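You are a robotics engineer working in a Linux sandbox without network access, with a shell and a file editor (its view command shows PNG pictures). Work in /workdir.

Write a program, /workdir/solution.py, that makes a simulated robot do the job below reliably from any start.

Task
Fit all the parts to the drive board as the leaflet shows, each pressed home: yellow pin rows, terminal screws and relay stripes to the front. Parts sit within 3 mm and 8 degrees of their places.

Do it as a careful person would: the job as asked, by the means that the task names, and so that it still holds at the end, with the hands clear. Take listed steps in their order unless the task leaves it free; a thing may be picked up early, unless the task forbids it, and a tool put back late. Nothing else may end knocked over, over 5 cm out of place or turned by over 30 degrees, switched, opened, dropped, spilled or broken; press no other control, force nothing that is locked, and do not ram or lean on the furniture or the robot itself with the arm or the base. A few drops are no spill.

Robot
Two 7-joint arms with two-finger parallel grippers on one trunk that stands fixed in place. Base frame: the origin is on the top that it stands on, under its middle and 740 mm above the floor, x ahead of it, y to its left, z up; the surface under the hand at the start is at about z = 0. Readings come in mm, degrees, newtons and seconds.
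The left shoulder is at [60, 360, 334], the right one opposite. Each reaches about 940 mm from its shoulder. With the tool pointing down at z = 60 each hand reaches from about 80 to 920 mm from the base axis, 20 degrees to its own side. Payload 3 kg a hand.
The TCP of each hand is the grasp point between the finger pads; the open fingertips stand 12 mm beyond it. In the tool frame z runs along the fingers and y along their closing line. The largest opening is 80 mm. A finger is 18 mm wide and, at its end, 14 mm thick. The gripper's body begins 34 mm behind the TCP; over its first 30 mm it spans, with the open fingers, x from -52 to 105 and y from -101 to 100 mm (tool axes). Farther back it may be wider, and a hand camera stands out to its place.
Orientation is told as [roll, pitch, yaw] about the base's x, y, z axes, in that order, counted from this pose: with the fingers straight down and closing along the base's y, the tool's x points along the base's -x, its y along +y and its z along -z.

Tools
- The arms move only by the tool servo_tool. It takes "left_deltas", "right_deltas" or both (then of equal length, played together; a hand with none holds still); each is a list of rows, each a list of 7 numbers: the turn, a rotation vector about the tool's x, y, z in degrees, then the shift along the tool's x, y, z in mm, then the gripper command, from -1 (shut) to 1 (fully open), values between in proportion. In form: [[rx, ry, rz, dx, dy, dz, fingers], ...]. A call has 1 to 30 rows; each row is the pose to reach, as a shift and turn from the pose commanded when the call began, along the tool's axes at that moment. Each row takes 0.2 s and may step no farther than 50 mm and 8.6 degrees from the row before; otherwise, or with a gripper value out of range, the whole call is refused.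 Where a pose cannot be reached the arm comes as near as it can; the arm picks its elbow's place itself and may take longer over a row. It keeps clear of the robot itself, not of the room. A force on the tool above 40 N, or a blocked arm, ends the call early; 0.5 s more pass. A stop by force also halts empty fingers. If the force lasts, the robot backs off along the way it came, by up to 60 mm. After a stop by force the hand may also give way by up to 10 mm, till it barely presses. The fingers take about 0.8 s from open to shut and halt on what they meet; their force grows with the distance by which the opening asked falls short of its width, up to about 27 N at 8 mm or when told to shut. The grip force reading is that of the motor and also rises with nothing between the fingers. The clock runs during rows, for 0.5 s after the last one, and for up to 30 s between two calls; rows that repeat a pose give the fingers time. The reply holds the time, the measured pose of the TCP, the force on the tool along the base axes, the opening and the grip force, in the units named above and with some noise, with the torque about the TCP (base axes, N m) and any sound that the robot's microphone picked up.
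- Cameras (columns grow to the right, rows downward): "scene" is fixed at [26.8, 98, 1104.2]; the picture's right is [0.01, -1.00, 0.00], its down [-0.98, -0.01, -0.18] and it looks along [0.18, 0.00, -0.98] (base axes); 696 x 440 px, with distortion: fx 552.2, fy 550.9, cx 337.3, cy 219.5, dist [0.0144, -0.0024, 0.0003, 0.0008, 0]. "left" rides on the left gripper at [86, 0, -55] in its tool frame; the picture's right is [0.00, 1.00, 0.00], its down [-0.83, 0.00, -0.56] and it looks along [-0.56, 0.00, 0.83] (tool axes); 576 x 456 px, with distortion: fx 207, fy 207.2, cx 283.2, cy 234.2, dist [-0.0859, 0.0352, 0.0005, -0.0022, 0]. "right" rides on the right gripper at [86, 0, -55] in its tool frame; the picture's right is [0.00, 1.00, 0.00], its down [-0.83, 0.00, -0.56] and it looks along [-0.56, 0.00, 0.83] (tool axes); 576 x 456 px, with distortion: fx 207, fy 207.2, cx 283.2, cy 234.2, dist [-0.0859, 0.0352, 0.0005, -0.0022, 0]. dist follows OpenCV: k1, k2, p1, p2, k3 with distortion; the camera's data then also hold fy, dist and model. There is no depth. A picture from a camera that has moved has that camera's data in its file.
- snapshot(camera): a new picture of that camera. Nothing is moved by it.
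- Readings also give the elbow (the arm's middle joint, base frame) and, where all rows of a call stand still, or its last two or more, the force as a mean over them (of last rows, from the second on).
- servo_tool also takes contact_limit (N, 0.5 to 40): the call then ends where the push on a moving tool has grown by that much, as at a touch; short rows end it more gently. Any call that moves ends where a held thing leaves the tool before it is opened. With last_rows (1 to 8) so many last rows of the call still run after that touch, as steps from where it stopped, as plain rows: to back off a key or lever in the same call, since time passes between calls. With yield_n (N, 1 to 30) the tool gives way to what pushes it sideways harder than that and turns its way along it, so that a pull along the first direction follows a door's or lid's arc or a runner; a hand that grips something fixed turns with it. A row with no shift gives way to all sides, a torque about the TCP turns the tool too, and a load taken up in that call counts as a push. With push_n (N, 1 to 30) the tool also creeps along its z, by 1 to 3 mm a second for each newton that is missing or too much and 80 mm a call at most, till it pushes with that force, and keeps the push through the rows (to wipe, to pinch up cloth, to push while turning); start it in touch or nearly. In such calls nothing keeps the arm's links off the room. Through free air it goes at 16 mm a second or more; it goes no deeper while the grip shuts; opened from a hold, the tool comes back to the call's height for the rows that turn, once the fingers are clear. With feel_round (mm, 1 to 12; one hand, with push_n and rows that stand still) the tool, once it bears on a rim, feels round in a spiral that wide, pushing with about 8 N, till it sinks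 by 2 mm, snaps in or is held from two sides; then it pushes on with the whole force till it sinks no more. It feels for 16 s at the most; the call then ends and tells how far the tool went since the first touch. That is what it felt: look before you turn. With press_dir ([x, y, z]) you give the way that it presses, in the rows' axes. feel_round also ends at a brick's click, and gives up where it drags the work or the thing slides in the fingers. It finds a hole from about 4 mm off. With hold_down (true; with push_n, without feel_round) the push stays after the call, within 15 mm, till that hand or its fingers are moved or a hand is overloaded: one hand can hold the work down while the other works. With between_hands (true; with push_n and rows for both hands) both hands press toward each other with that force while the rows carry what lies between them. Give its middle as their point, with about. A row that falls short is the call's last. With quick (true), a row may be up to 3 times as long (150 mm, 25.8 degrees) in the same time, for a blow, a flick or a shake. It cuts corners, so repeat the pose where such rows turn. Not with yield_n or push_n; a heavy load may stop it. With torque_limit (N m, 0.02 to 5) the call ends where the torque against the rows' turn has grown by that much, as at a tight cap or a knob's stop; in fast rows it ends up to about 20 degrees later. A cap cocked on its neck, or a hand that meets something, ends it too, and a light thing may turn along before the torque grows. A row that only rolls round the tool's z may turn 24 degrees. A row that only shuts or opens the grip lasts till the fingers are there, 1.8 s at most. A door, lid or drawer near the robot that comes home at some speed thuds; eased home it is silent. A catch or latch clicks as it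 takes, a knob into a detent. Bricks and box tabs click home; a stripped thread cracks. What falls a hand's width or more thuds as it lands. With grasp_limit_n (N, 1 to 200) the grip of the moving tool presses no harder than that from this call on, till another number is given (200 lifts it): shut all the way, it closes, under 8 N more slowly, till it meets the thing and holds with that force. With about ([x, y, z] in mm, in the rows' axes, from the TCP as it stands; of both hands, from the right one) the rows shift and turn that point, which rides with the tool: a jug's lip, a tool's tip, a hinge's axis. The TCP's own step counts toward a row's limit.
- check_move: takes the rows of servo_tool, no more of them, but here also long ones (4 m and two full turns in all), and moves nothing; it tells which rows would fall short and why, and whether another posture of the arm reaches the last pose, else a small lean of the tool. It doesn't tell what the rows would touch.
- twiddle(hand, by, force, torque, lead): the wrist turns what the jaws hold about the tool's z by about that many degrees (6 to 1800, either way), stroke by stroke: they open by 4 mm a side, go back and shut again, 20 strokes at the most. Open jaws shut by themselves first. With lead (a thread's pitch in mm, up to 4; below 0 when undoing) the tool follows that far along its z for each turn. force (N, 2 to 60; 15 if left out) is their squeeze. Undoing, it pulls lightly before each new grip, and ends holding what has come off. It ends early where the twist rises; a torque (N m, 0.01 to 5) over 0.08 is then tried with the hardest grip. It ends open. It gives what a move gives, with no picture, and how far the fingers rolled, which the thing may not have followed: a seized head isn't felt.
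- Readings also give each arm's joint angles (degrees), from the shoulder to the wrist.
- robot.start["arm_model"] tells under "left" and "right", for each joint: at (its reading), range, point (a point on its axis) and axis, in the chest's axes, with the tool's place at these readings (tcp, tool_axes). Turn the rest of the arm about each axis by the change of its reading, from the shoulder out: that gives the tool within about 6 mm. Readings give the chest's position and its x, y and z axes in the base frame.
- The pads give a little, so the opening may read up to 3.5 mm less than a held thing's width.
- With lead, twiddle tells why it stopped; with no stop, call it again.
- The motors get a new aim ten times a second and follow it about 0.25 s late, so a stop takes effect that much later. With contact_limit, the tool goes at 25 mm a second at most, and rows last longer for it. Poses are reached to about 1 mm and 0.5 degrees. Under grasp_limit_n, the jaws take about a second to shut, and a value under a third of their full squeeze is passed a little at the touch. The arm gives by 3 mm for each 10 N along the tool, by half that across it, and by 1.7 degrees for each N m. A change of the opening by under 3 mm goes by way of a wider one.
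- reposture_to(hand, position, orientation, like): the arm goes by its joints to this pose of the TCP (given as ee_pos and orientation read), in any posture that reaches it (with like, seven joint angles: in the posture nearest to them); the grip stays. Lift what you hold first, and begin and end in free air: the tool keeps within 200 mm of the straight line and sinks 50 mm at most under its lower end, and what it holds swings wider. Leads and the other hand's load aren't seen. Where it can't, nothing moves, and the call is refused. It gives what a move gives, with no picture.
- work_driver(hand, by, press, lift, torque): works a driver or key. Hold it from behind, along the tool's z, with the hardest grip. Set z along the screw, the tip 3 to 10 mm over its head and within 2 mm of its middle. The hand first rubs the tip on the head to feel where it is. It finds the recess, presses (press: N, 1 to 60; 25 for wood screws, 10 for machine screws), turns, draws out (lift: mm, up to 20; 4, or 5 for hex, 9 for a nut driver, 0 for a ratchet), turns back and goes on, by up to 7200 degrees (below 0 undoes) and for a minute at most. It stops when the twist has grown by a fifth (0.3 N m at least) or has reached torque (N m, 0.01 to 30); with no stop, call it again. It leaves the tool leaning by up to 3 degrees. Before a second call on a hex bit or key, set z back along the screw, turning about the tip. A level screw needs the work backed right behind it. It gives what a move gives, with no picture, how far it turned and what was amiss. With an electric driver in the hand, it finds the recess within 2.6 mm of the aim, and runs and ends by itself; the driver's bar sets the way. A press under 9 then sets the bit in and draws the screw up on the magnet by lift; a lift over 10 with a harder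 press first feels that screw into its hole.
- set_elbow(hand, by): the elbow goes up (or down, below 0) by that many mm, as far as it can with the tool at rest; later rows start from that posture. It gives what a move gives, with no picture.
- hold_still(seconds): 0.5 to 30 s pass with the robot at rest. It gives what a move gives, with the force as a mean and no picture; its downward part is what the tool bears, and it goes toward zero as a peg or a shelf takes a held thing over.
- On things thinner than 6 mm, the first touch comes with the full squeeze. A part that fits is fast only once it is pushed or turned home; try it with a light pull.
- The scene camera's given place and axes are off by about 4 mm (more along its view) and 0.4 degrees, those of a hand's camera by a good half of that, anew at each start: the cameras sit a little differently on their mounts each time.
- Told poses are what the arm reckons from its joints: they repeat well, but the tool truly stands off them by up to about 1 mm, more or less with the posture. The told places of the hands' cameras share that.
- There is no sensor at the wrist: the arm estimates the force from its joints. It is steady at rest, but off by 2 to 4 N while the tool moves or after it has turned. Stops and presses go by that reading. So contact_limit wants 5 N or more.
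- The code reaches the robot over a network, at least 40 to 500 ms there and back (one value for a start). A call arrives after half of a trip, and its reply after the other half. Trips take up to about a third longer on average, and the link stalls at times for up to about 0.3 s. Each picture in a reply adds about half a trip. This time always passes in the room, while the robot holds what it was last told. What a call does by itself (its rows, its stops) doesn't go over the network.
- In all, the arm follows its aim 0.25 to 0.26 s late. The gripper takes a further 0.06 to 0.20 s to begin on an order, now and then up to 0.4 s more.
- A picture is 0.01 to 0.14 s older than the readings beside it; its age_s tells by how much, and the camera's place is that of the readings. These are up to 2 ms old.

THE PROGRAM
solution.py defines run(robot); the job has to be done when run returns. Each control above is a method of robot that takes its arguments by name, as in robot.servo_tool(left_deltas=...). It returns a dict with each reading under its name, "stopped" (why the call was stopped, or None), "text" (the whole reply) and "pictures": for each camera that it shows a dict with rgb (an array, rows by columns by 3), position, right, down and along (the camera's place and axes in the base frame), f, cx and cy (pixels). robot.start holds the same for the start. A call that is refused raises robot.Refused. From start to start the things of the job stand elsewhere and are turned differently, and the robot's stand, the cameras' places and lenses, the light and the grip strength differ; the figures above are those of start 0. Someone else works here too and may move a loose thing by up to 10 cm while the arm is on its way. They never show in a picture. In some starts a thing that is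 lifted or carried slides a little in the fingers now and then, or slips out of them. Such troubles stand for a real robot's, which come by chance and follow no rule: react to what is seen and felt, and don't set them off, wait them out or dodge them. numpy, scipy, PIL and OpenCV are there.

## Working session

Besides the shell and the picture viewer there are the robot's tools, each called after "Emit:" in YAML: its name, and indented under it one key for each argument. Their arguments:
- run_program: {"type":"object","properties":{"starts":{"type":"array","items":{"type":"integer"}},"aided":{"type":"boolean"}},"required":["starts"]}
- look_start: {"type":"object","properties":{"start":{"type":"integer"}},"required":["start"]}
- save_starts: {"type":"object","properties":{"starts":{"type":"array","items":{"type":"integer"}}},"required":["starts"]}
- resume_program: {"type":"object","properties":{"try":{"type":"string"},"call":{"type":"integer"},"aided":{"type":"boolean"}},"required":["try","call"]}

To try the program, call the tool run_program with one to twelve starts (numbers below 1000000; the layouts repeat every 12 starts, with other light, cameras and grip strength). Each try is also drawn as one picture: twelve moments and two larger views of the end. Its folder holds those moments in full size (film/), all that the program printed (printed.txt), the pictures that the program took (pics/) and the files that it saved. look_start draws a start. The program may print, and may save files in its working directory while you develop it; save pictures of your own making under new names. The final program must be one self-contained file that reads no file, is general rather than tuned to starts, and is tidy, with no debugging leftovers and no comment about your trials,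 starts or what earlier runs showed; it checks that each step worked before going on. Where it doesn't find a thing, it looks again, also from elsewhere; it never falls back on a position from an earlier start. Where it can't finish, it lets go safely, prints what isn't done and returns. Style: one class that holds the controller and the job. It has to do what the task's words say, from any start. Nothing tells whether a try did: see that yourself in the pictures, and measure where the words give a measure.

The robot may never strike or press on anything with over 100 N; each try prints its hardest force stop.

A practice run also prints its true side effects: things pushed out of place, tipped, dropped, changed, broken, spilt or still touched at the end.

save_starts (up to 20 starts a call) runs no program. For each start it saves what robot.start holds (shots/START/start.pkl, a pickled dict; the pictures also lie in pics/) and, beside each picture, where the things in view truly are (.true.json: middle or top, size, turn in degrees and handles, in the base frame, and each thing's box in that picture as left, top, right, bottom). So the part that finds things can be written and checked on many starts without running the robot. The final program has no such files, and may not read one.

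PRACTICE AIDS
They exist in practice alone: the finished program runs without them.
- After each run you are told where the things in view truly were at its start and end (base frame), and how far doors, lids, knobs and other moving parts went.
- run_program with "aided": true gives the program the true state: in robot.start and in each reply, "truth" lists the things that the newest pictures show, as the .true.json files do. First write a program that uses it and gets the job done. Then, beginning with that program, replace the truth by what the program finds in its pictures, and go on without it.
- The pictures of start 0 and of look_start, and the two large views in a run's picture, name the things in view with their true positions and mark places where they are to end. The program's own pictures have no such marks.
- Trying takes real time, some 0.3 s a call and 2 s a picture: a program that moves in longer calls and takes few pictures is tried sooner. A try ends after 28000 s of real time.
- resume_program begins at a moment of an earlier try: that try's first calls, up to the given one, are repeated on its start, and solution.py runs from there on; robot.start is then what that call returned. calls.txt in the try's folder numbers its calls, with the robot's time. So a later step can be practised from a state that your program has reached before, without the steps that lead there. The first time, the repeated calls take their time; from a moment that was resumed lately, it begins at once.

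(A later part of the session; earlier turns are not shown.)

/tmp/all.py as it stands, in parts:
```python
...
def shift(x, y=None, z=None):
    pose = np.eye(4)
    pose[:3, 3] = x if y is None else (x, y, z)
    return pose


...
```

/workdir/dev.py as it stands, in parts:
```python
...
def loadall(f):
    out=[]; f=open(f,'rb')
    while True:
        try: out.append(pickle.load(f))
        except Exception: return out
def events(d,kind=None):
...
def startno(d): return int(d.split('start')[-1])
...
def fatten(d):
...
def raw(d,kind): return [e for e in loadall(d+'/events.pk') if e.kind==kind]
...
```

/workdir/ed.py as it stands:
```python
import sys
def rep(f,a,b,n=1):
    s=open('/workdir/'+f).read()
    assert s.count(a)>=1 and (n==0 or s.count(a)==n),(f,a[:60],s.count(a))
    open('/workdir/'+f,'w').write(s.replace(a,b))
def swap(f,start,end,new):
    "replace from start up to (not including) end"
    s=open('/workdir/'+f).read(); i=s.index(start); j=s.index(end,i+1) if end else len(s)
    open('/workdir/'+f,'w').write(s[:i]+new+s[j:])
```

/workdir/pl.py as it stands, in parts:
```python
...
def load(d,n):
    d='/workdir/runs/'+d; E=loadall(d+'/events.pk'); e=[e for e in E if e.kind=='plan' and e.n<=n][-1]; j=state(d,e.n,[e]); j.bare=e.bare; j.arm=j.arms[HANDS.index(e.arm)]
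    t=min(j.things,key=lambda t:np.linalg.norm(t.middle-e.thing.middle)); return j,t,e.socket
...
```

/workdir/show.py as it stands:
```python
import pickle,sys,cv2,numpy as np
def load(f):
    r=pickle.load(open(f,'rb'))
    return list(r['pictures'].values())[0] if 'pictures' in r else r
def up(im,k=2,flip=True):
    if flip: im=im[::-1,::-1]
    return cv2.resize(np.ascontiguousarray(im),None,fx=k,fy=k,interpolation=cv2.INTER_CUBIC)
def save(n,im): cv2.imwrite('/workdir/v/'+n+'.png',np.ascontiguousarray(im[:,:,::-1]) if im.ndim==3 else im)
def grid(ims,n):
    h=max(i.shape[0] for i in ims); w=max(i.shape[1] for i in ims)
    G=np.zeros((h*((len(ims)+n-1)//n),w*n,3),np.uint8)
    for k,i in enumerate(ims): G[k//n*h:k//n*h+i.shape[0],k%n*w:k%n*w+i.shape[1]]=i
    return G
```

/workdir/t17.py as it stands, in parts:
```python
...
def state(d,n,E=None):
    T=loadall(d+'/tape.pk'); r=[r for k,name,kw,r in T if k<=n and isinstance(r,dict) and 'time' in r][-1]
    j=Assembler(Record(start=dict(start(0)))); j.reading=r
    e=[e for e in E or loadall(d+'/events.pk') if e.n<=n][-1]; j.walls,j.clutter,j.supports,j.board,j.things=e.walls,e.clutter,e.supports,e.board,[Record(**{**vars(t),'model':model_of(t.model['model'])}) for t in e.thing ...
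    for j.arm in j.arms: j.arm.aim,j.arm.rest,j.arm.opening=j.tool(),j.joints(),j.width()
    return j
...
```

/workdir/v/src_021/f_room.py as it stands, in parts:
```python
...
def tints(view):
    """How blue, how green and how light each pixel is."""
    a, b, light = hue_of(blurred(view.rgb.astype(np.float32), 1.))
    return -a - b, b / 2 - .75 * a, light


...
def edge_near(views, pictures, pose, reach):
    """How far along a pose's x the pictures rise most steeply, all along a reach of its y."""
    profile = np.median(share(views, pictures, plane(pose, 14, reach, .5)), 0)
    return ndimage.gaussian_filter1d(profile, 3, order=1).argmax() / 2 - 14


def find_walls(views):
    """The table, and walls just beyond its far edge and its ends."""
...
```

View /workdir/runs/021_start127/film.png

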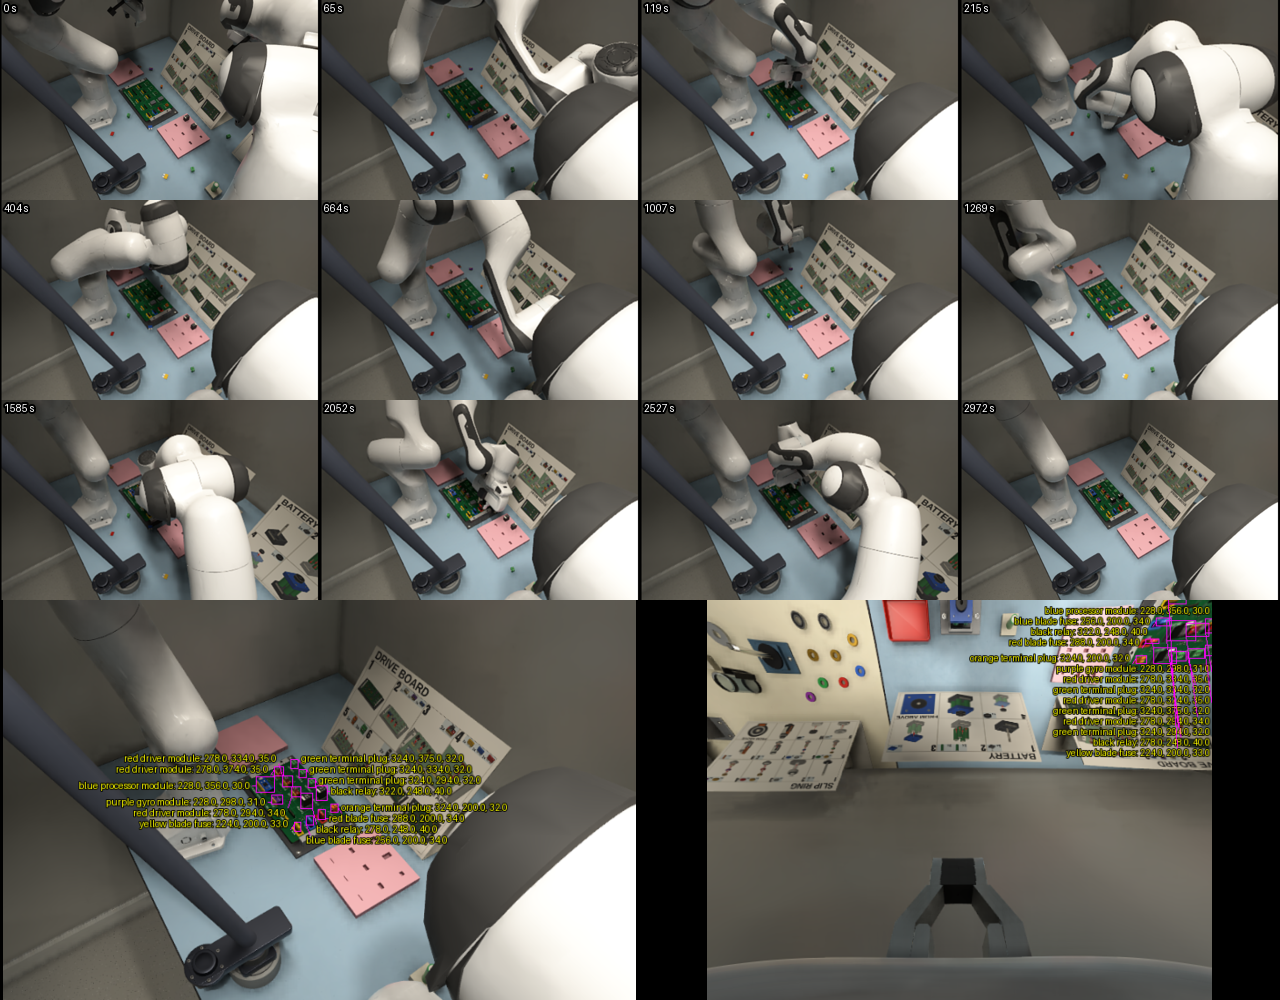

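```bash
cd /workdir && cat src/f_room.py; cat mp.py
```

```text
# ---------------------------------------------------------------- the table and what stands on it

MAP_STEP = 4.
TALLEST = 280
PARTS_HEIGHT = 44
PAD_HEIGHT = 14.5
WALL_GAP = 15.


def table_cells(height, step=MAP_STEP):
    """A level grid of points over all that the arms can reach."""
    return plane(shift(400, 100, height), 520, 900, step)


def disc(width, step=MAP_STEP):
    return cv2.getStructuringElement(cv2.MORPH_ELLIPSE, (int(width / step) | 1,) * 2)


def opened(mask, width, step=MAP_STEP):
    """The mask without what is narrower than a width."""
    return cv2.morphologyEx(mask.astype(np.uint8), cv2.MORPH_OPEN, disc(width, step)) > 0


def closed(mask, width, step=MAP_STEP):
    return ~opened(~mask, width, step)


def pieces(mask):
    """The connected pieces of a mask, the largest first."""
    labels, count = ndimage.label(mask)
    return [labels == k + 1 for k in np.argsort(-np.bincount(labels.ravel())[1:])]


def rectangle(points):
    """The pose and the half sizes of the least level rectangle round some points, its long side along x."""
    (x, y), size, angle = cv2.minAreaRect(points[:, :2].astype(np.float32))
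    return shift(x, y, 0) @ turn(Z, angle + 90 * (size[0] < size[1])), np.sort(size)[::-1] / 2


def masked(view, boxes, spheres=()):
    """The view without what some boxes and the arms' spheres hide."""
    eye, rays = view.pose[:3, 3], unit(view.lens.rays[2::4, 2::4] @ view.pose[:3, :3].T)
    hidden = np.isfinite(ray_reach(eye, rays, boxes))
    for centres in spheres:
        tangents = np.sqrt(np.abs(dot(centres - eye, centres - eye) - (SPHERE_RADIUS + 6) ** 2))
        hidden |= (rays @ (centres - eye).T > tangents).any(-1)
    hidden = cv2.resize(hidden.astype(np.float32), view.lens.size) > 0
    return Record(**{**vars(view), 'clear': view.clear * ~hidden})


def tints(view):
    """How blue, how green and how light each pixel is."""
    a, b, light = hue_of(blurred(view.rgb.astype(np.float32), 1.))
    return -a - b, b / 2 - .75 * a, light


def share(views, pictures, points, unseen=0.):
    """At each point of a grid, the mean of the pictures that show it, near ones weighing more."""
    total, weight = 1e-12 * unseen, 1e-12
    for view, picture in zip(views, pictures):
        pixels = project(view, points)
        near = in_sight(view, pixels) / dot(points - view.pose[:3, 3], points - view.pose[:3, 3])
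        total, weight = total + near * sample(picture.astype(np.float32), pixels), weight + near
    return total / weight


def table_tints(views):
    """The views' tints, told from the table's, which is the bluest of the large pale surfaces that a camera sees."""
    blue, green, light = np.stack([tints(view) for view in views], 1)
    pale = (np.abs(green) < .045) & (blue < .24) & (light > 1.7) & np.array([view.clear > 0 for view in views])
    for hand in {view.hand for view in views}:
        own = np.array([view.hand == hand for view in views])
        table = pale[own] & (blue[own] > np.percentile(blue[own][pale[own]], 92) - .05)
        blue[own] -= np.median(blue[own][table])
        green[own] -= np.median(green[own][table])
    return zip(blue, green, light)


def table_pictures(views):
    """Where each view shows the bare table."""
    pictures = []
    for blue, green, light in table_tints(views):
        alike = (blue > -.055) & (blue < .13) & (np.abs(blurred(green, 1.5)) < .022)
        even = cv2.morphologyEx(light, cv2.MORPH_GRADIENT, disc(3, 1)) < .22
        pictures.append(opened(alike & even, 7, 1))
    return pictures


def edge_near(views, pictures, pose, reach):
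    """How far along a pose's x the pictures rise most steeply, all along a reach of its y."""
    profile = np.median(share(views, pictures, plane(pose, 14, reach, .5)), 0)
    return ndimage.gaussian_filter1d(profile, 3, order=1).argmax() / 2 - 14


def find_walls(views):
    """The table, and walls just beyond its far edge and its ends."""
    cells = table_cells(0)
    table = opened(share(views, table_pictures(views), cells) > .5, 30)
    xs, ys = cells[0, table.sum(0) * MAP_STEP > 50, 0], cells[table.sum(1) * MAP_STEP > 100, 0, 1]
    far, left, right = xs.max(initial=650) + 8, ys.max(initial=520), ys.min(initial=-760) - 18
    left += 5.3 + edge_near(views, [tints(view)[0] for view in views], shift(350, left + 4, 0) @ turn(Z, 90), 200)
    return boxes_of([(-900, 1500, -1500, left, -200, 0), (far, 1500, -1500, 1500, 0, 2000),
                     (-900, 1500, left + WALL_GAP, 1500, -200, 2000), (-900, 1500, -1500, right, 0, 2000)])


def find_board(views):
    """The rough pose of the one green face of the board's size, or None."""
    cells = table_cells(BOARD_HEIGHT)
    green = share(views, [tints(view)[1] > .08 for view in views], cells) > .5
    for piece in pieces(opened(closed(green, 24), 60)):
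        pose, half = rectangle(cells[piece])
        if np.abs(half - BOARD_HALF).max() < 12:
            return shift(0, 0, BOARD_HEIGHT) @ pose @ turn(Z, 180 * (pose[0, 1] < 0))
    return None


def find_pads(views):
    """The pink foam pads."""
    blues, greens, _ = zip(*table_tints(views))
    pictures = [(green < -.018) & (green > -.13) & (blue < -.04) & (blue > -.45) for blue, green in zip(blues, greens)]
    cells, pads = table_cells(PAD_HEIGHT), []
    for piece in pieces(opened(closed(share(views, pictures, cells) > .4, 30), 100)):
        near = plane(shift(cells[piece].mean(0)), 130, 130, 1.)
        pink = share(views, pictures, near)
        pink = opened(closed(opened(pink > .65 * np.median(pink[70:190, 70:190]), 9, 1), 40, 1), 40, 1)
        for pose, (x, y) in (rectangle(near[top]) for top in pieces(pink)[:1]):
            sides = [half + edge_near(views, blues, pose @ turn(Z, angle) @ shift(half, 0, PAD_HEIGHT), 60)
                     for angle, half in ((180, x), (0, x), (270, y), (90, y))]
            pads.append(boxes_of([(*np.multiply(sides, (-1, 1, -1, 1)), 0, PAD_HEIGHT)], pose))
    return joined(*pads)


def covered(cells, boxes, rim):
    """Which points of a grid lie within a rim of some boxes."""
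    return (sphere_gaps(cells, rim, boxes) <= 0).any(-1)


def blocks_over(points, top):
    """Boxes that cover a patch of points closely."""
    pose, half = rectangle(points)
    local = carry(inverse(pose), points)[:, :2]
    if np.linalg.norm(local[:, None] - CORNERS[::2, :2] * half, axis=-1).min(0).max() < 70:
        return boxes_of([(*np.c_[-half - 2, half + 2].ravel(), 0, top)], pose)
    return joined(blocks_over(points[local[:, 0] < 0], top), blocks_over(points[local[:, 0] >= 0], top))


def lean_of(views, details, foot):
    """How far the front of a wide thing leans back for each mm of height: where the views agree on its print."""
    front = table_cells(0)[foot.any(1), foot.argmax(1)[foot.any(1)]]
    leans, heights = np.arange(0, .6, .04), np.arange(30., 200, 4)[:, None, None]
    agreement = [np.mean(share(views, details, front + heights * (Z + lean * X)) ** 2) for lean in leans]
    return leans[np.argmax(agreement)] if max(agreement) > 1.3 * np.median(agreement) else 0.


def find_clutter(views, known):
    """Boxes, layer on layer, round whatever else hides the table from the views and is larger than a part."""
    views = [masked(view, known) for view in views]
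    pictures, cells, layer = table_pictures(views), table_cells(1), 40
    details = [blurred(light, 1.) - blurred(light, 6.) for _, _, light in map(tints, views)]

    def hidden(height):
        return share(views, pictures, table_cells(height), unseen=height == 0) < .27

    table = cells[opened(share(views, pictures, cells) > .5, 30)]
    on_table = ((cells >= table.min(0) - (0, 100, 0)) & (cells <= table.max(0) + (300, 100, 0))).all(-1)
    feet = hidden(0) & on_table & ~covered(cells, known, 20)
    standing = ndimage.binary_propagation(opened(feet, 38) & hidden(layer), mask=opened(feet, 38))
    wide = [foot for foot in pieces(opened(standing, 100)) if foot.any(1).sum() * MAP_STEP > 350]
    wide, boxes = [(foot, lean_of(views, details, foot)) for foot in wide], []
    for height in range(0, TALLEST, layer):
        if height > layer:
            standing &= closed(hidden(height), 30)
        for foot, lean in wide:
            edge = ndimage.binary_dilation(foot, iterations=8) & feet
            standing &= ~edge | (edge.cumsum(1) * MAP_STEP > .9 * lean * height)
        boxes += [blocks_over(cells[piece], height + layer) for piece in pieces(opened(standing, 10))]
    return joined(*boxes)


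def find_bare(views, pads, others):
    """Points of the table and of each pad round which the ground is even."""
    rough = [cv2.morphologyEx(tints(view)[2], cv2.MORPH_GRADIENT, disc(3, 1)) > .25 for view in views]
    levels = []
    for height, width, some in ((0, 44, np.s_[::4, ::4]), (PAD_HEIGHT, 28, np.s_[::2, ::2])):
        cells = table_cells(height)
        even = cv2.erode((share(views, rough, cells, unseen=1) < .25).astype(np.uint8), disc(width)) > 0
        levels.append(cells[some][even[some] & (cells[some][..., 0] > 140)])
    on_pads = sphere_gaps(levels[1], 1, (pads[0], pads[1] - (22, 22, 0))) <= 0
    return [levels[0][~covered(levels[0], joined(pads, others), 45)], *[levels[1][on_pad] for on_pad in on_pads.T]]


def sightings(views, board, hiding):
    """For each kind of part, the spots where the views agree on a small patch of its colours, and how plainly."""
    step, heights = 2.5, np.array([3, 10, 17, 24, 31])
    cells = plane(shift(board[0, 3] + 20, board[1, 3] - 60, 0), 320, 500, step)
    totals = np.full((len(heights), *cells.shape[:2], len(COLOURS)), -.04, np.float32)
    weights = np.full_like(totals[..., :1], .02)
    for view in views:
        view, away = masked(view, hiding), cells - view.pose[:3, 3]
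        evidence = np.dstack(colour_evidence(blurred(view.rgb, .6), view.rgb[view.clear > 0]))
        for total, weight, height in zip(totals, weights, heights):
            pixels = project(view, cells + height * Z)
            near = (in_sight(view, pixels) * (1e5 / dot(away, away)) ** 2)[..., None].astype(np.float32)
            total += near * sample(evidence, pixels)
            weight += near
    layers = np.array([blurred(layer, 1.1) for layer in totals / weights])
    best, found = layers.max(0), {}
    ends = [(turn(Z, angle)[:2, 0] * 32 / step).round().astype(int) for angle in range(0, 180, 30)]
    lines = np.max([np.minimum(np.roll(best, end, (0, 1)), np.roll(best, -end, (0, 1))) for end in ends], 0)
    for name in LOOKS:
        first, second = model_of(name).colours[:2]
        plainness = np.minimum((best - lines)[..., first], 1 + cv2.dilate((best - lines)[..., second], disc(22, step)))
        plainness = blurred(plainness, model_of(name).radius / 4 / step)
        peaks = (plainness == cv2.dilate(plainness, disc(30, step))) & (plainness > .6)
        found[name] = cells[peaks] + heights[layers[:, peaks, first].argmax(0), None] * Z, plainness[peaks]
    ends = carry(board, np.array(list(itertools.product((-133, 133), range(-77, 78, 22), [0]))))
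    points, plainness = found['black relay']  # it doesn't stand out on the dark ends of the board's base plate
    return {**found, 'black relay': (np.r_[points, ends], np.r_[plainness, np.full(len(ends), 1.5)])}
# map of a run's room at call n: mp.py DIR n
from dev import *
from t17 import state
def draw(j,name='a',extra=()):
    im=np.full((900,1500,3),255,np.uint8); P=lambda p:np.c_[900-p[:,1],780-p[:,0]].astype(np.int32)
    for B,c in ((j.fixed,(120,120,120)),(j.walls,(0,0,0)),(j.clutter,(255,0,0)),(j.supports,(0,150,0)),*[(t.boxes,(0,0,255)) for t in j.things],*extra):
        for p,h in zip(*B):
            C=carry(p,CORNERS*h); cv2.polylines(im,[cv2.convexHull(P(C))],True,c,1)
            if B is j.clutter: cv2.putText(im,'%d'%C[:,2].max(),P(C)[0].tolist(),0,.35,c)
    save(name,cv2.resize(im,None,fx=.7,fy=.7,interpolation=cv2.INTER_AREA))
if __name__=='__main__': draw(state('/workdir/runs/'+sys.argv[1],int(sys.argv[2])))
```

```bash
cd /workdir && cat src/i_look.py; cat devwrap.py
```

```text
    # ------------------------------------------------------------ looking

    def snapshot(self):
        """A view from the working hand's camera."""
        arm = self.arm
        picture = self.robot.snapshot(camera=arm.name)['pictures'][arm.name]
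        told = camera_pose(picture)
        arm.offsets.append((told - inverse(arm.frame) @ self.tool() @ CAMERA)[:3, 3])
        told = shift(-np.mean(arm.offsets, 0)) @ told
        view = Record(hand=arm.name, rgb=np.ascontiguousarray(picture['rgb']), lens=arm.lens, told=told,
                      pose=arm.frame @ told @ arm.mount, clear=clear_of_hand(arm.lens, round(self.width())))
        spheres = [arm_shape(hand, self.reading[hand + '_joint angles'])[1][0] for hand in HANDS]
        return masked(view, FIXED_PARTS, spheres)

    def viewpoints(self, point, distance, earlier, field, lowest, subject):
        """Free poses of the tool whose camera shows a point, each with its worth, the best first."""
        random, count = self.random, 1200
        tools = tools_at(point, random.uniform((-180, -38, -25), (180, 25, 25), (count, 3)))
        tools[:200] = self.arm.aim
        rays = unit(np.c_[random.uniform(-field, field, (count, 2)) * (1, .5) - (0, .3), np.ones(count)])
        sides = -np.einsum('nij,nj->ni', (tools @ CAMERA)[:, :3, :3], rays)
        distances = distance * (1 + .7 * random.random(count) ** 3)
        tools[:, :3, 3] += point + sides * distances[:, None] - (tools @ CAMERA)[:, :3, 3]
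        gaps = tool_gap(tools, hand_boxes(0), self.obstacles(), 40)
        usable = (sides[:, 2] > np.sin(np.radians(lowest))) & (gaps > 14)
        tools, sides, distances, gaps = tools[usable], sides[usable], distances[usable], gaps[usable]
        spots = point + np.array([(7, 0, 1), (-7, 0, 1), (0, 7, 1), (0, -7, 1), (0, 0, 4)])[:, None]
        shown = (ray_reach(spots, sides + 0 * spots, self.obstacles(subject)) > distances).mean(0)
        seen_from = np.array([-Z] + [unit(view.pose[:3, 3] - point) for view in earlier])
        novelty = np.minimum(np.degrees(np.arccos(np.clip(sides @ seen_from.T, -1, 1))).min(1), 65)
        worth = novelty + 100 * shown + gaps / 2 - 80 * distances / distance
        return [(tools[index], worth[index]) for index in np.argsort(-worth) if shown[index] > .3]

    def look_at(self, point, distance, earlier=(), field=.75, lowest=30, subject=None, arms=None):
        """A view of a point from about a distance, from a side that earlier views haven't shown.

        The point is seen within a field about the picture's clear middle, from higher than the lowest angle.
        """
        viewpoints, choices = self.viewpoints(point, distance, earlier, field, lowest, subject), []
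        for arm in arms or [self.arm]:
            costs = ((.4 * self.effort(arm, tool) + 12 * (arm is not self.arm) - worth, arm, tool)
                     for tool, worth in viewpoints)
            choices += itertools.islice((choice for choice in costs if choice[0] < np.inf), 40)
        for _, arm, tool in sorted(choices, key=lambda choice: choice[0])[:8]:
            with contextlib.suppress(Setback):
                self.use(arm)
                arm.opening = 0.
                self.go(tool)
                return self.snapshot()
        raise Setback('no camera can get a view')

    def arms_for(self, point):
        """Both arms, first the one that reaches a point more easily."""
        def awkwardness(arm):
            reach = np.linalg.norm((point - carry(MIRROR[arm.name], SHOULDER))[:2])
            return max(3 * (260 - reach), reach - 700, 0) + 15 * (arm is not self.arm)
        return sorted(self.arms, key=awkwardness)

    def sweep(self, xs, ys, height):
        """Views from a height, over as many points of a grid as the cameras can get at."""
        views, points = [], [np.array([x, y, height - 100.]) for x in xs for y in ys]
        while points:
            nearest = np.argmin([np.linalg.norm(point - self.arm.aim[:3, 3])
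                                 + 1e4 * (self.arms_for(point)[0] is not self.arm) for point in points])
            point = points.pop(nearest)
            for aim, distance, lowest in ((point, 100, 80), (point * (1, 1, 0) + 10 * Z, .9 * height, 40)):
                with contextlib.suppress(Setback):
                    self.use(self.arms_for(point)[0])
                    views.append(self.look_at(aim, distance, field=.1, lowest=lowest))
                    break
        return views

    def calibrate(self):
        """Sets the working arm and its camera right by the board's print; the first arm sets the board right."""
        arm, views = self.arm, []
        for number, aim in enumerate(3 * [(-55, -35), (-50, 30), (0, 0), (50, 35), (55, -30)] * 2):
            with contextlib.suppress(Setback):
                views.append(self.look_at(carry(self.board, (*aim, 24)), 98, views, field=.3, lowest=48))
            if number % 10 == 9:
                told_aim = inverse(arm.frame) @ arm.aim
                for reach in (16, 4, 3):
                    arm.frame, arm.mount, agreed = calibration(views, self.board, reach)
                    if not any(other.calibrated for other in self.arms):
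                        level = shift(*arm.frame[:2, 3], 0) @ turn(Z, rotation_vector(arm.frame)[2])
                        self.board, arm.frame = inverse(level) @ self.board, inverse(level) @ arm.frame
                    for view in views:
                        view.pose = arm.frame @ view.told @ arm.mount
                arm.aim, arm.calibrated = arm.frame @ told_aim, agreed >= 50
                if arm.calibrated:
                    return
        raise Setback(f"the {arm.name} camera cannot read the board's print")

    def map_table(self, views):
        for view in views:
            arm = self.arms[HANDS.index(view.hand)]
            view.pose = arm.frame @ view.told @ arm.mount
        self.walls, self.pads = find_walls(views), find_pads(views)
        self.supports = joined(self.pads, placed(self.board, joined(BOARD_BOXES, SOCKET_BOXES)))
        walls = tuple(array[1:] for array in self.walls)
        self.clutter = find_clutter(views, joined(FIXED_PARTS, walls, self.supports))
        self.bare = find_bare(views, self.pads, joined(FIXED_PARTS, walls, self.supports, self.clutter))

    def overview(self):
        """Maps the room from high above."""
        views = []
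        for self.arm in self.arms:
            views.append(self.snapshot())
        self.walls = find_walls(views)
        for self.arm in self.arms:
            self.arm.opening = 0.
            self.slide(shift(0, 0, max(TALLEST + 70 - self.arm.aim[2, 3], 0)) @ self.arm.aim, rest=3)
            self.park()
            views.append(self.snapshot())
        self.walls = find_walls(views)
        far, left = (self.walls[0][k + 1, k, 3] - self.walls[1][k + 1, k] for k in (0, 1))
        self.clutter = boxes_of([(220, 1500, -1500, 1500, 0, TALLEST)])
        for height in (TALLEST + 130, TALLEST + 200):
            views += self.sweep((220, far - 130), np.linspace(-330, left - 170, 4), height)
            self.board = find_board(views)
            if self.board is not None:
                break
        else:
            raise Setback('the drive board is not to be seen')
        self.map_table(views)
        return views

    def survey(self):
        """Maps the room, sets the cameras right, and maps it again from nearer, with the parts."""
        views = self.overview()
        self.clutter = joined(self.clutter, boxes_of([(100, 1500, -1500, 1500, 0, PARTS_HEIGHT)]))
        for arm in self.arms_for(self.arm.aim[:3, 3]):
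            self.use(arm)
            self.calibrate()
        near = self.sweep_table()
        self.map_table(views + near)
        self.take_stock(near)

    def sweep_table(self, offset=0):
        x, y = self.board[:2, 3] + offset
        return self.sweep(x + np.array([-210, -40, 120]), y + np.array([-400, -230, -60, 110, 270]), 230)

    # ------------------------------------------------------------ keeping track of the parts

    def note(self, thing, pose, examined=False):
        """Notes where a thing is; till it is examined, it is given a wider berth."""
        poses, halves = placed(pose, thing.model.boxes)
        thing.pose, thing.middle, thing.examined = pose, carry(pose, thing.model.middle), examined
        thing.boxes = poses, halves + (0 if examined else 5)

    def forget(self, thing, point):
        self.things = [other for other in self.things if other is not thing]
        self.lost_at[thing.model.name] = point

    def doubt(self, thing):
        self.mistakes[thing.model.name].append(thing.middle)
        self.forget(thing, thing.middle)

    def ground(self, point):
        return within_reach(joined(self.walls, self.supports, FIXED_PARTS), point, 60)

    def take_stock(self, views):
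        """Notes those of the missing parts that some views show. A doubtful find gives way to a better one."""
        hiding, sockets = joined(self.fixed, self.clutter), placed(self.board, SOCKET_BOXES)
        finds = self.things

        def taken(point, things):
            return any(np.linalg.norm((point - thing.middle)[:2]) < .8 * thing.model.radius for thing in things)

        def wanting(name, things):
            return sum(socket.name == name for socket in SOCKETS) - sum(thing.model.name == name for thing in things)

        def best_finds(least_merit):
            things = []
            for find in sorted(finds, key=lambda find: -find.merit):
                larger = [other for other in finds if other.model.colours[0] == find.model.colours[0]
                          and other.model.area > find.model.area * max(find.merit / max(other.merit, .1), 1)]
                free = wanting(find.model.name, things) and not taken(find.middle, things + larger)
                things += [find] if find.merit == np.inf or (free and find.merit > least_merit) else []
            return things

        for name, (points, plainness) in sightings(views, self.board, hiding).items():
            plainness -= 1.5 * covered(points, sockets, 10) + covered(points, self.clutter, 0)
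            plainness -= 3 * sum(np.linalg.norm((points - spot)[:, :2], axis=1) < 20 for spot in self.mistakes[name])
            enough = len(finds) + 3 * wanting(name, best_finds(SURE))
            for index in np.argsort(-plainness)[:32]:
                point, sure = points[index], best_finds(SURE)
                if len(finds) >= enough and (plainness[index] < 1 or not wanting(name, sure)):
                    break
                showing = nearest_views(views, point, joined(hiding, self.walls, self.supports))
                if showing and not taken(point, best_finds(1.5 * SURE)):
                    fit = glimpsed(model_of(name), showing, point, self.ground(point), self.random)
                    finds.append(Record(model=fit.model, merit=fit.merit + plainness[index] / 2,
                                        snapped=False, moves=0, presses=0, setbacks=0))
                    self.note(finds[-1], fit.pose)
        self.things = best_finds(1)

    def loose(self, socket):
        """The parts that are free for a socket. If none is known, it looks for one, near by and then all over."""
        name, others = socket.name, [other for other in SOCKETS if other.name == socket.name and other is not socket]
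        for number in range(3):
            things = [thing for thing in self.things
                      if thing.model.name == name and not any(self.sits_in(thing, other) for other in others)]
            if name in self.lost_at:
                x, y, _ = self.lost_at.pop(name)
                self.take_stock(self.sweep((x - 70, x + 50), (y - 70, y + 70), 190))
            elif things:
                return things
            elif number < 2:
                self.take_stock(self.sweep_table(self.random.uniform(-40, 40, 2)))
        raise Setback(f'no {name} is to be seen')

    def examine(self, thing):
        """Finds a thing's pose from close by."""
        views, middle = [], thing.middle
        for count in (3, 5):
            while len(views) < count:
                point = np.r_[middle[:2], max(middle[2], ground_under(middle, self.ground(middle)) + 4, 4)]
                views.append(self.look_at(point, 85, views, subject=thing, arms=self.arms))
            middle = glimpsed(thing.model, views[-4:], middle, self.ground(middle), self.random).middle
            fit = fitted(thing.model, views[-4:], middle, self.ground(middle), self.random, [thing.pose][:thing.moves])
            moved, middle = np.linalg.norm(fit.middle - middle), fit.middle
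            quality = (fit.edges + fit.colour) * (1 if fit.edges > .6 else .4) / max(fit.amiss / 4 + .7, 1)
            quality /= 1.8 if 'fuse' in thing.model.name else 1  # so plain a shape fits much else fairly well
            if quality < .3 or (quality > 1.2 and fit.rival < .87 and moved < 7):
                break
        if quality < 1:
            self.doubt(thing)
            raise Setback(f'the {thing.model.name} is not where it was seen')
        thing.merit = np.inf
        self.note(thing, fit.pose, examined=True)


# ======================= development wrapper =======================
import time, pickle, copy
np.set_printoptions(suppress=True, precision=1, linewidth=200, legacy='1.25')
LOG = open('log.txt', 'w')
def log(*a): print(*a, file=LOG, flush=True)
def show(T): return '%s %s' % (T[:3, 3].round(1), Rotation.from_matrix(T[:3, :3]).as_euler('xyz', degrees=True).round(1))
class Spy:
    def __init__(self, robot):
        self.robot, self.start, self.Refused, self.n, self.tape = robot, robot.start, robot.Refused, 0, open('tape.pk', 'wb')
        self.t0 = time.time(); self.truth = robot.start.get('truth'); self.keep('start', {}, robot.start)
    def keep(self, name, kw, r):
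        if isinstance(r, dict): r = {**r, 'pictures': {c: {k: v for k, v in p.items() if k != 'rgb'} for c, p in r.get('pictures', {}).items()}}
        pickle.dump((self.n, name, kw, r), self.tape); self.tape.flush()
    def __getattr__(self, name):
        def call(**kw):
            self.n += 1
            try: r = getattr(self.robot, name)(**kw)
            except self.Refused as e:
                log('  #%d' % self.n, name, 'REFUSED', {k: np.round(v) if k != 'hand' and 'deltas' not in k else '' for k, v in kw.items()}, e); self.keep(name, kw, str(e)); raise
            self.keep(name, kw, r)
            if r.get('truth'): self.truth = r['truth']
            if 'time' in r:
                h = kw.get('hand') or ('left' if 'left_deltas' in kw else 'right')
                extra = {k: v for k, v in r.items() if not k.startswith(('left', 'right', 'chest', 'stop', 'hardest', 'head')) and k not in ('text', 'time', 'truth', 'pictures')}
                dq = ''
                if 'like' in kw: dq = np.abs(np.array(r[h + '_joint angles']) - kw['like']).max().round()
                elif name == 'servo_tool':
                    a = self.job; q = followed(h, a.joints()[None], np.array([a.arm.aim @ nudge(np.array(row)) for row in kw[h + '_deltas']]))[0][0, -1]
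                    dq = np.abs(q - r[h + '_joint angles']).max().round()
                log('  #%d' % self.n, name[:5], h[0], len(kw.get(h + '_deltas', '')), r[h + '_ee_pos'], r[h + '_orientation'], [round(x) for x in r[h + '_joint angles']], 'dq', dq, 'F', r[h + '_force'], 'w', r[h + '_grip_width'], r[h + '_grasp_force'], r['stopped'] or '', 't', r['time'], int(time.time() - self.t0), int(time.process_time()), extra or '')
            return r
        return call
def slim(x):
    if isinstance(x, Record) and hasattr(x, 'rgb') and hasattr(x, 'number'): return dict(view=x.number, hand=x.hand, pose=x.pose, told=x.told, clear=cv2.imencode('.png', x.clear)[1])
    if isinstance(x, Record) and hasattr(x, 'spots'): return dict(model=x.name)
    if isinstance(x, Record): return Record(**{k: slim(v) for k, v in vars(x).items() if k not in ('lens', 'patches')})
    if isinstance(x, (list, tuple)): return type(x)(slim(v) for v in x)
    return x
class Dev(Assembler):
    def __init__(self, robot):
        super().__init__(Spy(robot)); self.robot.job = self; self.events = open('events.pk', 'wb')
    def snapshot(self):
        v = super().snapshot(); v.number = self.robot.n
        return v
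    def event(self, kind, **kw):
        pickle.dump(slim(Record(kind=kind, n=self.robot.n, walls=self.walls, clutter=self.clutter, supports=self.supports, board=self.board, things=self.things, **kw)), self.events); self.events.flush()
_init = Setback.__init__
def _logged(self, *a): log('SETBACK', *a); _init(self, *a)
Setback.__init__ = _logged
```

```bash
cd /workdir && cat t17.py t14.py | head -80; cat > a.py <<'E'
from dev import *
from t17 import state
WALL=[550,550,550,550,800,650,750,700,750,650,650,650]
for d in sorted(glob.glob('runs/02[01]_start*')):
    s=int(d.split('start')[1])
    j=state('/workdir/'+d,160)
    w=j.walls
    print(d,s%12,WALL[s%12],'far %.1f left %.1f right %.1f'%(w[0][1,0,3]-w[1][1,0],w[0][2,1,3]-w[1][2,1],w[0][3,1,3]+w[1][3,1]))
E
python a.py
```

```text
# reposture refusals vs. my metrics
from dev import *
def state(d,n,E=None):
    T=loadall(d+'/tape.pk'); r=[r for k,name,kw,r in T if k<=n and isinstance(r,dict) and 'time' in r][-1]
    j=Assembler(Record(start=dict(start(0)))); j.reading=r
    e=[e for e in E or loadall(d+'/events.pk') if e.n<=n][-1]; j.walls,j.clutter,j.supports,j.board,j.things=e.walls,e.clutter,e.supports,e.board,[Record(**{**vars(t),'model':model_of(t.model['model'])}) for t in e.things]
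    for j.arm in j.arms: j.arm.aim,j.arm.rest,j.arm.opening=j.tool(),j.joints(),j.width()
    return j
if __name__=='__main__':
  for d in sum((rundirs(int(a)) for a in sys.argv[1:]),[]):
    T=loadall(d+'/tape.pk'); E=loadall(d+'/events.pk'); j=state(d,E[0].n,E); last=T[0][3]; ok=[]
    for n,name,kw,r in T:
        if name=='reposture_to':
            h=kw['hand']; a=j.arms[HANDS.index(h)]; o=j.arms[1-HANDS.index(h)]; o.rest=np.array(last[o.name+'_joint angles']); q0,q1=np.array(last[h+'_joint angles']),np.array(kw['like']); Q=np.linspace(q0,q1,30); tl,c=arm_shape(h,Q)
            g=tool_gap(tl,hand_boxes(0),joined(j.fixed,j.walls,j.clutter,j.supports),200); s=j.slack(a,Q); ow=own_gap(tl,c)
            m=(g[0],g.min(),g[-1],s.min(),s[-1],ow.min(),ow[-1],joint_room(q1).min(),tl[:,2,3].min()-min(tl[[0,-1],2,3]))
            if isinstance(r,str): print(n,h[0],q0.round().astype(int),q1.round().astype(int),np.round(kw['position']),np.round(m).astype(int),r[:12],last[h+'_grip_width'])
            else: ok.append(m)
        if isinstance(r,dict) and 'time' in r: last=r
    print(len(ok),np.sort(ok,0)[:3].round())
# offline take_stock test: t14.py RUN [starts]
from t12 import *
import dev
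from t17 import state
def job(d):
    L=startno(d)%12; fat=fatten(d); e=fat(next(e for e in loadall(d+'/events.pk') if e.kind in('survey','stock')))
    j=world(L) if e.kind=='survey' else state(d,e.n); j.things=[]; V=e.near if e.kind=='survey' else e.views; t0=time.time(); j.take_stock(V); o=[]; dt=time.time()-t0
    hid=joined(j.fixed,j.clutter); S=sightings(V,j.board,hid)
    for t in j.things:
        u=min((u for u in TR[L] if u['name']==t.model.name),key=lambda u:np.linalg.norm(t.middle-u['centre'])); dd=np.linalg.norm(t.middle-u['centre'])
        if dd>8: o.append('   off %s %s %.1f %s'%(t.model.name,t.middle.round(),t.merit,u['centre']))
    for u in TR[L]:
        if u['name'] in LOOKS and not any(t.model.name==u['name'] and np.linalg.norm(t.middle-u['centre'])<20 for t in j.things):
            P,pl=S[u['name']]; k=np.linalg.norm((P-u['centre'])[:,:2],axis=1).argmin(); sh=nearest_views(V,P[k],joined(hid,j.walls,j.supports)); f=sh and glimpsed(model_of(u['name']),sh,P[k],j.ground(P[k]),j.random)
            o.append('   miss %s %s sight %s pl %.1f rank %d views %d %s'%(u['name'],u['centre'],P[k].round(),pl[k],(pl>pl[k]).sum(),len(sh),f and (f.middle.round(),round(f.merit,1),round(f.edges,1),round(f.colour,1))))
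    print('\n'.join(['L%d %d %.0fs %s'%(L,len(j.things),dt,np.sort([t.merit for t in j.things])[:4].round(1))]+o),flush=True)
Pool(2).map(job,[d for d in rundirs(int(sys.argv[1])) if len(sys.argv)<3 or str(startno(d)%12) in sys.argv[2:]],1)
runs/020_start110 2 550 far 740.0 left 548.8 right -778.0Traceback (most recent call last):
  File "/workdir/a.py", line 6, in <module>
    j=state('/workdir/'+d,160)
  File "/workdir/t17.py", line 6, in state
    e=[e for e in E or loadall(d+'/events.pk') if e.n<=n][-1]; j.walls,j.clutter,j.supports,j.board,j.things=e.walls,e.clutter,e.supports,e.board,[Record(**{**vars(t),'model':model_of(t.model['model'])}) for t in e.things]
      ~~~~~~~~~~~~~~~~~~~~~~~~~~~~~~~~~~~~~~~~~~~~~~~~~~~^^^^
IndexError: list index out of range
```

```bash
cd /workdir && sed -n 60,200p dev.py; cat > a.py <<'E'
from dev import *
WALL=[550,550,550,550,800,650,750,700,750,650,650,650]
for d in sorted(glob.glob('runs/01[6-9]_start*')+glob.glob('runs/02[01]_start*')):
    s=int(d.split('start')[1])
    try: e=pickle.load(open(d+'/events.pk','rb'))
    except Exception as x:
        try: e=loadall(d+'/events.pk')[0]
        except Exception as x: print(d,x); continue
    w=e.walls
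    print(d,s%12,WALL[s%12],'far %.1f left %.1f (%.1f) right %.1f'%(w[0][1,0,3]-w[1][1,0],w[0][2,1,3]-w[1][2,1],w[0][2,1,3]-w[1][2,1]-WALL[s%12],w[0][3,1,3]+w[1][3,1]))
E
python a.py
```

```text
def clearc(w): return clear_of_hand([l for k,l in _L.items() if k[0]==207][0],w)
def stack(V,P):
    I=[];M=[]
    for v in V:
        px=project(v,P); I.append(sample(v.rgb,px)); M.append(in_sight(v,px))
    return np.array(I),np.array(M)

WALL=[550,550,550,550,800,650,750,700,750,650,650,650]
def loadall(f):
    out=[]; f=open(f,'rb')
    while True:
        try: out.append(pickle.load(f))
        except Exception: return out
def events(d,kind=None):
    "events of a run folder, views restored"
    st=pickle.load(open(d+'/tape.pk','rb'))[3]
    lens={h:lens_of(dict(st['pictures'][h],rgb=np.zeros((456,576,3)))) for h in HANDS}
    files=picfiles(d)
    def fat(x):
        if isinstance(x,dict) and 'view' in x: return Record(number=x['view'],hand=x['hand'],pose=x['pose'],told=x['told'],clear=cv2.imdecode(x['clear'],0),lens=lens[x['hand']],rgb=np.ascontiguousarray(cv2.imread(files.get(x['view'],d+'/pics/000_%s.png'%x['hand']))[...,::-1]))
        if isinstance(x,dict) and 'model' in x: return model_of(x['model'])
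        if isinstance(x,Record): return Record(**{k:fat(v) for k,v in vars(x).items()})
        if isinstance(x,(list,tuple)): return type(x)(fat(v) for v in x)
        return x
    return [fat(e) for e in loadall(d+'/events.pk') if kind is None or e.kind==kind]
def wire(v,B,k=2,im=None,col=(255,0,255)):
    if im is None: im=cv2.resize((255*(v.rgb/255)**.6).astype(np.uint8),None,fx=k,fy=k,interpolation=cv2.INTER_CUBIC)
    for P,h in zip(*B):
        C=carry(P,CORNERS*h)
        for i in range(8):
            for j in range(i):
                if abs(CORNERS[i]-CORNERS[j]).sum()==2:
                    px=project(v,np.linspace(C[i],C[j],int(np.linalg.norm(C[i]-C[j])/1.5)+12)); px=((px[inside(v,px)]+.5)*k).astype(int); im[px[:,1],px[:,0]]=col
    return im
def rundirs(n): return sorted(glob.glob('/workdir/runs/%03d_start*'%n),key=lambda d:int(d.split('start')[-1])%12)
def startno(d): return int(d.split('start')[-1])
def picfiles(d):
    F=sorted(glob.glob(d+'/pics/*.png'),key=lambda f:int(os.path.basename(f).split('_')[0])); N=[n for n,name,kw,r in loadall(d+'/tape.pk') if name=='snapshot']
    return dict(zip(N,F[len(F)-len(N):]))
TR=pickle.load(open('/workdir/truth.pkl','rb'))
def topx(P): return np.stack([(1000-P[...,1])/4,(920-P[...,0])/4],-1)
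def drawb(im,B,col=None):
    for P,h in zip(*B):
        top=P[2,3]+h[2]; c=col or tuple(int(x) for x in cv2.applyColorMap(np.uint8([[min(255,top*.85)]]),cv2.COLORMAP_JET)[0,0,::-1])
        cv2.polylines(im,[cv2.convexHull(topx(carry(P,CORNERS*h)).round().astype(np.int32))],True,c)
def toolof(r,h):
    T=shift(np.array(r[h+'_ee_pos'])); T[:3,:3]=Rotation.from_euler('xyz',r[h+'_orientation'],degrees=True).as_matrix(); return T@DOWN
def fatten(d):
    "function restoring the views of one raw event"
    st=pickle.load(open(d+'/tape.pk','rb'))[3]; lens={h:lens_of(dict(st['pictures'][h],rgb=np.zeros((456,576,3)))) for h in HANDS}; files=picfiles(d)
    def fat(x):
        if isinstance(x,dict) and 'view' in x: return Record(number=x['view'],hand=x['hand'],pose=x['pose'],told=x['told'],clear=cv2.imdecode(x['clear'],0),lens=lens[x['hand']],rgb=np.ascontiguousarray(cv2.imread(files.get(x['view'],d+'/pics/000_%s.png'%x['hand']))[...,::-1]))
        if isinstance(x,dict) and 'model' in x: return model_of(x['model'])
        if isinstance(x,Record): return Record(**{k:fat(v) for k,v in vars(x).items()})
        if isinstance(x,(list,tuple)): return type(x)(fat(v) for v in x)
        return x
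    return fat
def raw(d,kind): return [e for e in loadall(d+'/events.pk') if e.kind==kind]
def groundof(e,p): return within_reach(joined(e.walls,e.supports,FIXED_PARTS),p,60)
runs/016_start0 0 550 far 740.0 left 550.3 (0.3) right -778.0
runs/016_start1 1 550 far 740.0 left 549.3 (-0.7) right -778.0
runs/017_start0 [Errno 2] No such file or directory: 'runs/017_start0/events.pk'
runs/018_start101 5 650 far 744.0 left 648.8 (-1.2) right -778.0
runs/018_start96 0 550 far 740.0 left 549.3 (-0.7) right -778.0
runs/018_start97 1 550 far 740.0 left 549.8 (-0.2) right -778.0
runs/018_start99 3 550 far 740.0 left 549.8 (-0.2) right -778.0
runs/019_start105 9 650 far 740.0 left 649.8 (-0.2) right -778.0
runs/019_start106 10 650 far 744.0 left 650.3 (0.3) right -778.0
runs/019_start107 11 650 far 744.0 left 649.3 (-0.7) right -778.0
runs/019_start108 0 550 far 740.0 left 549.3 (-0.7) right -778.0
runs/019_start113 5 650 far 740.0 left 649.8 (-0.2) right -778.0
runs/020_start110 2 550 far 740.0 left 548.8 (-1.2) right -778.0
runs/020_start112 4 800 far 692.0 left 800.3 (0.3) right -778.0
runs/020_start114 6 750 far 740.0 left 748.8 (-1.2) right -778.0
runs/020_start115 7 700 far 692.0 left 700.3 (0.3) right -778.0
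runs/020_start116 8 750 far 744.0 left 750.3 (0.3) right -778.0
runs/020_start120 0 550 far 740.0 left 549.3 (-0.7) right -778.0
runs/021_start121 1 550 far 740.0 left 561.3 (11.3) right -778.0
runs/021_start123 3 550 far 744.0 left 535.3 (-14.7) right -778.0
runs/021_start124 4 800 far 692.0 left 782.3 (-17.7) right -778.0
runs/021_start125 5 650 far 740.0 left 664.3 (14.3) right -778.0
runs/021_start127 7 700 far 688.0 left 712.3 (12.3) right -778.0
runs/021_start129 9 650 far 740.0 left 662.3 (12.3) right -778.0
runs/021_start130 10 650 far 740.0 left 661.3 (11.3) right -778.0
runs/021_start131 11 650 far 740.0 left 634.8 (-15.2) right -778.0
```

```bash
cd /workdir && diff v/src_020/f_room.py src/f_room.py
```

```text
42,46d41
< def block_over(points, top, rim=0.):
<     pose, (x, y) = rectangle(points)
<     return boxes_of([(-x - rim, x + rim, -y - rim, y + rim, 0, top)], pose)
< 
< 
95a91,96
> def edge_near(views, pictures, pose, reach):
>     """How far along a pose's x the pictures rise most steeply, all along a reach of its y."""
>     profile = np.median(share(views, pictures, plane(pose, 14, reach, .5)), 0)
>     return ndimage.gaussian_filter1d(profile, 3, order=1).argmax() / 2 - 14
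> 
> 
102,104c103
<     cells = plane(shift(350, left + 4, 0), 200, 14, .5)
<     blue = np.median(share(views, [tints(view)[0] for view in views], cells), 1)
<     left = cells[ndimage.gaussian_filter1d(blue, 3, order=1).argmax(), 0, 1] + 1.3
---
>     left += 5.3 + edge_near(views, [tints(view)[0] for view in views], shift(350, left + 4, 0) @ turn(Z, 90), 200)
122c121,122
<     pictures = [(green < -.018) & (green > -.13) & (blue < -.04) & (blue > -.45) for blue, green, _ in table_tints(views)]
---
>     blues, greens, _ = zip(*table_tints(views))
>     pictures = [(green < -.018) & (green > -.13) & (blue < -.04) & (blue > -.45) for blue, green in zip(blues, greens)]
128c128,131
<         pads += [block_over(near[piece], PAD_HEIGHT, -1.) for piece in pieces(pink)[:1]]
---
>         for pose, (x, y) in (rectangle(near[top]) for top in pieces(pink)[:1]):
>             sides = [half + edge_near(views, blues, pose @ turn(Z, angle) @ shift(half, 0, PAD_HEIGHT), 60)
>                      for angle, half in ((180, x), (0, x), (270, y), (90, y))]
>             pads.append(boxes_of([(*np.multiply(sides, (-1, 1, -1, 1)), 0, PAD_HEIGHT)], pose))
142c145
<         return block_over(points, top, 2)
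---
>         return boxes_of([(*np.c_[-half - 2, half + 2].ravel(), 0, top)], pose)
180c183
<     """Points of the table and of the pads round which the ground is even."""
---
>     """Points of the table and of each pad round which the ground is even."""
183c186
<     for height in (0, PAD_HEIGHT):
---
>     for height, width, some in ((0, 44, np.s_[::4, ::4]), (PAD_HEIGHT, 28, np.s_[::2, ::2])):
185,188c188,191
<         even = cv2.erode((share(views, rough, cells, unseen=1) < .25).astype(np.uint8), disc(44)) > 0
<         levels.append(cells[::4, ::4][even[::4, ::4] & (cells[::4, ::4, 0] > 140)])
<     return (levels[0][~covered(levels[0], joined(pads, others), 45)],
<             levels[1][covered(levels[1], (pads[0], pads[1] - (25, 25, 0)), 1)])
---
>         even = cv2.erode((share(views, rough, cells, unseen=1) < .25).astype(np.uint8), disc(width)) > 0
>         levels.append(cells[some][even[some] & (cells[some][..., 0] > 140)])
>     on_pads = sphere_gaps(levels[1], 1, (pads[0], pads[1] - (22, 22, 0))) <= 0
>     return [levels[0][~covered(levels[0], joined(pads, others), 45)], *[levels[1][on_pad] for on_pad in on_pads.T]]
```

```bash
cd /workdir && grep -n "def plane" -A6 src/*.py; python - <<'E'
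from ed import *
rep('src/f_room.py',"edge_near(views, [tints(view)[0] for view in views], shift(350","edge_near(views, [-tints(view)[0] for view in views], shift(350",1)
E
grep -n "left += " src/f_room.py; cat > a.py <<'E'
from dev import *
for d in sorted(glob.glob('/workdir/runs/02[1]_start*')):
    s=startno(d); e=fatten(d)(raw(d,'stock')[0]); w=find_walls(e.views)
    print(d[-12:],s%12,WALL[s%12],'far %.1f left %.1f (%.1f) right %.1f'%(w[0][1,0,3]-w[1][1,0],w[0][2,1,3]-w[1][2,1],w[0][2,1,3]-w[1][2,1]-WALL[s%12],w[0][3,1,3]+w[1][3,1]))
E
python a.py
```

```text
src/b_camera.py:80:def plane(pose, half_width, half_height, step):
src/b_camera.py-81-    """A grid of points about the pose's origin in its x-y plane, with y upward."""
src/b_camera.py-82-    across, up = (np.arange(-int(half / step), int(half / step) + 1) * step for half in (half_width, half_height))
src/b_camera.py-83-    return pose[:3, 3] + across[:, None] * pose[:3, 0] - up[:, None, None] * pose[:3, 1]
103:    left += 5.3 + edge_near(views, [-tints(view)[0] for view in views], shift(350, left + 4, 0) @ turn(Z, 90), 200)
021_start121 1 550 far 740.0 left 549.8 (-0.2) right -778.0
021_start123 3 550 far 740.0 left 549.8 (-0.2) right -778.0
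021_start124 4 800 far 692.0 left 798.8 (-1.2) right -778.0
021_start125 5 650 far 740.0 left 648.8 (-1.2) right -778.0
021_start127 7 700 far 688.0 left 699.3 (-0.7) right -778.0
021_start129 9 650 far 740.0 left 649.3 (-0.7) right -778.0
021_start130 10 650 far 740.0 left 649.3 (-0.7) right -778.0
021_start131 11 650 far 744.0 left 649.8 (-0.2) right -778.0
```

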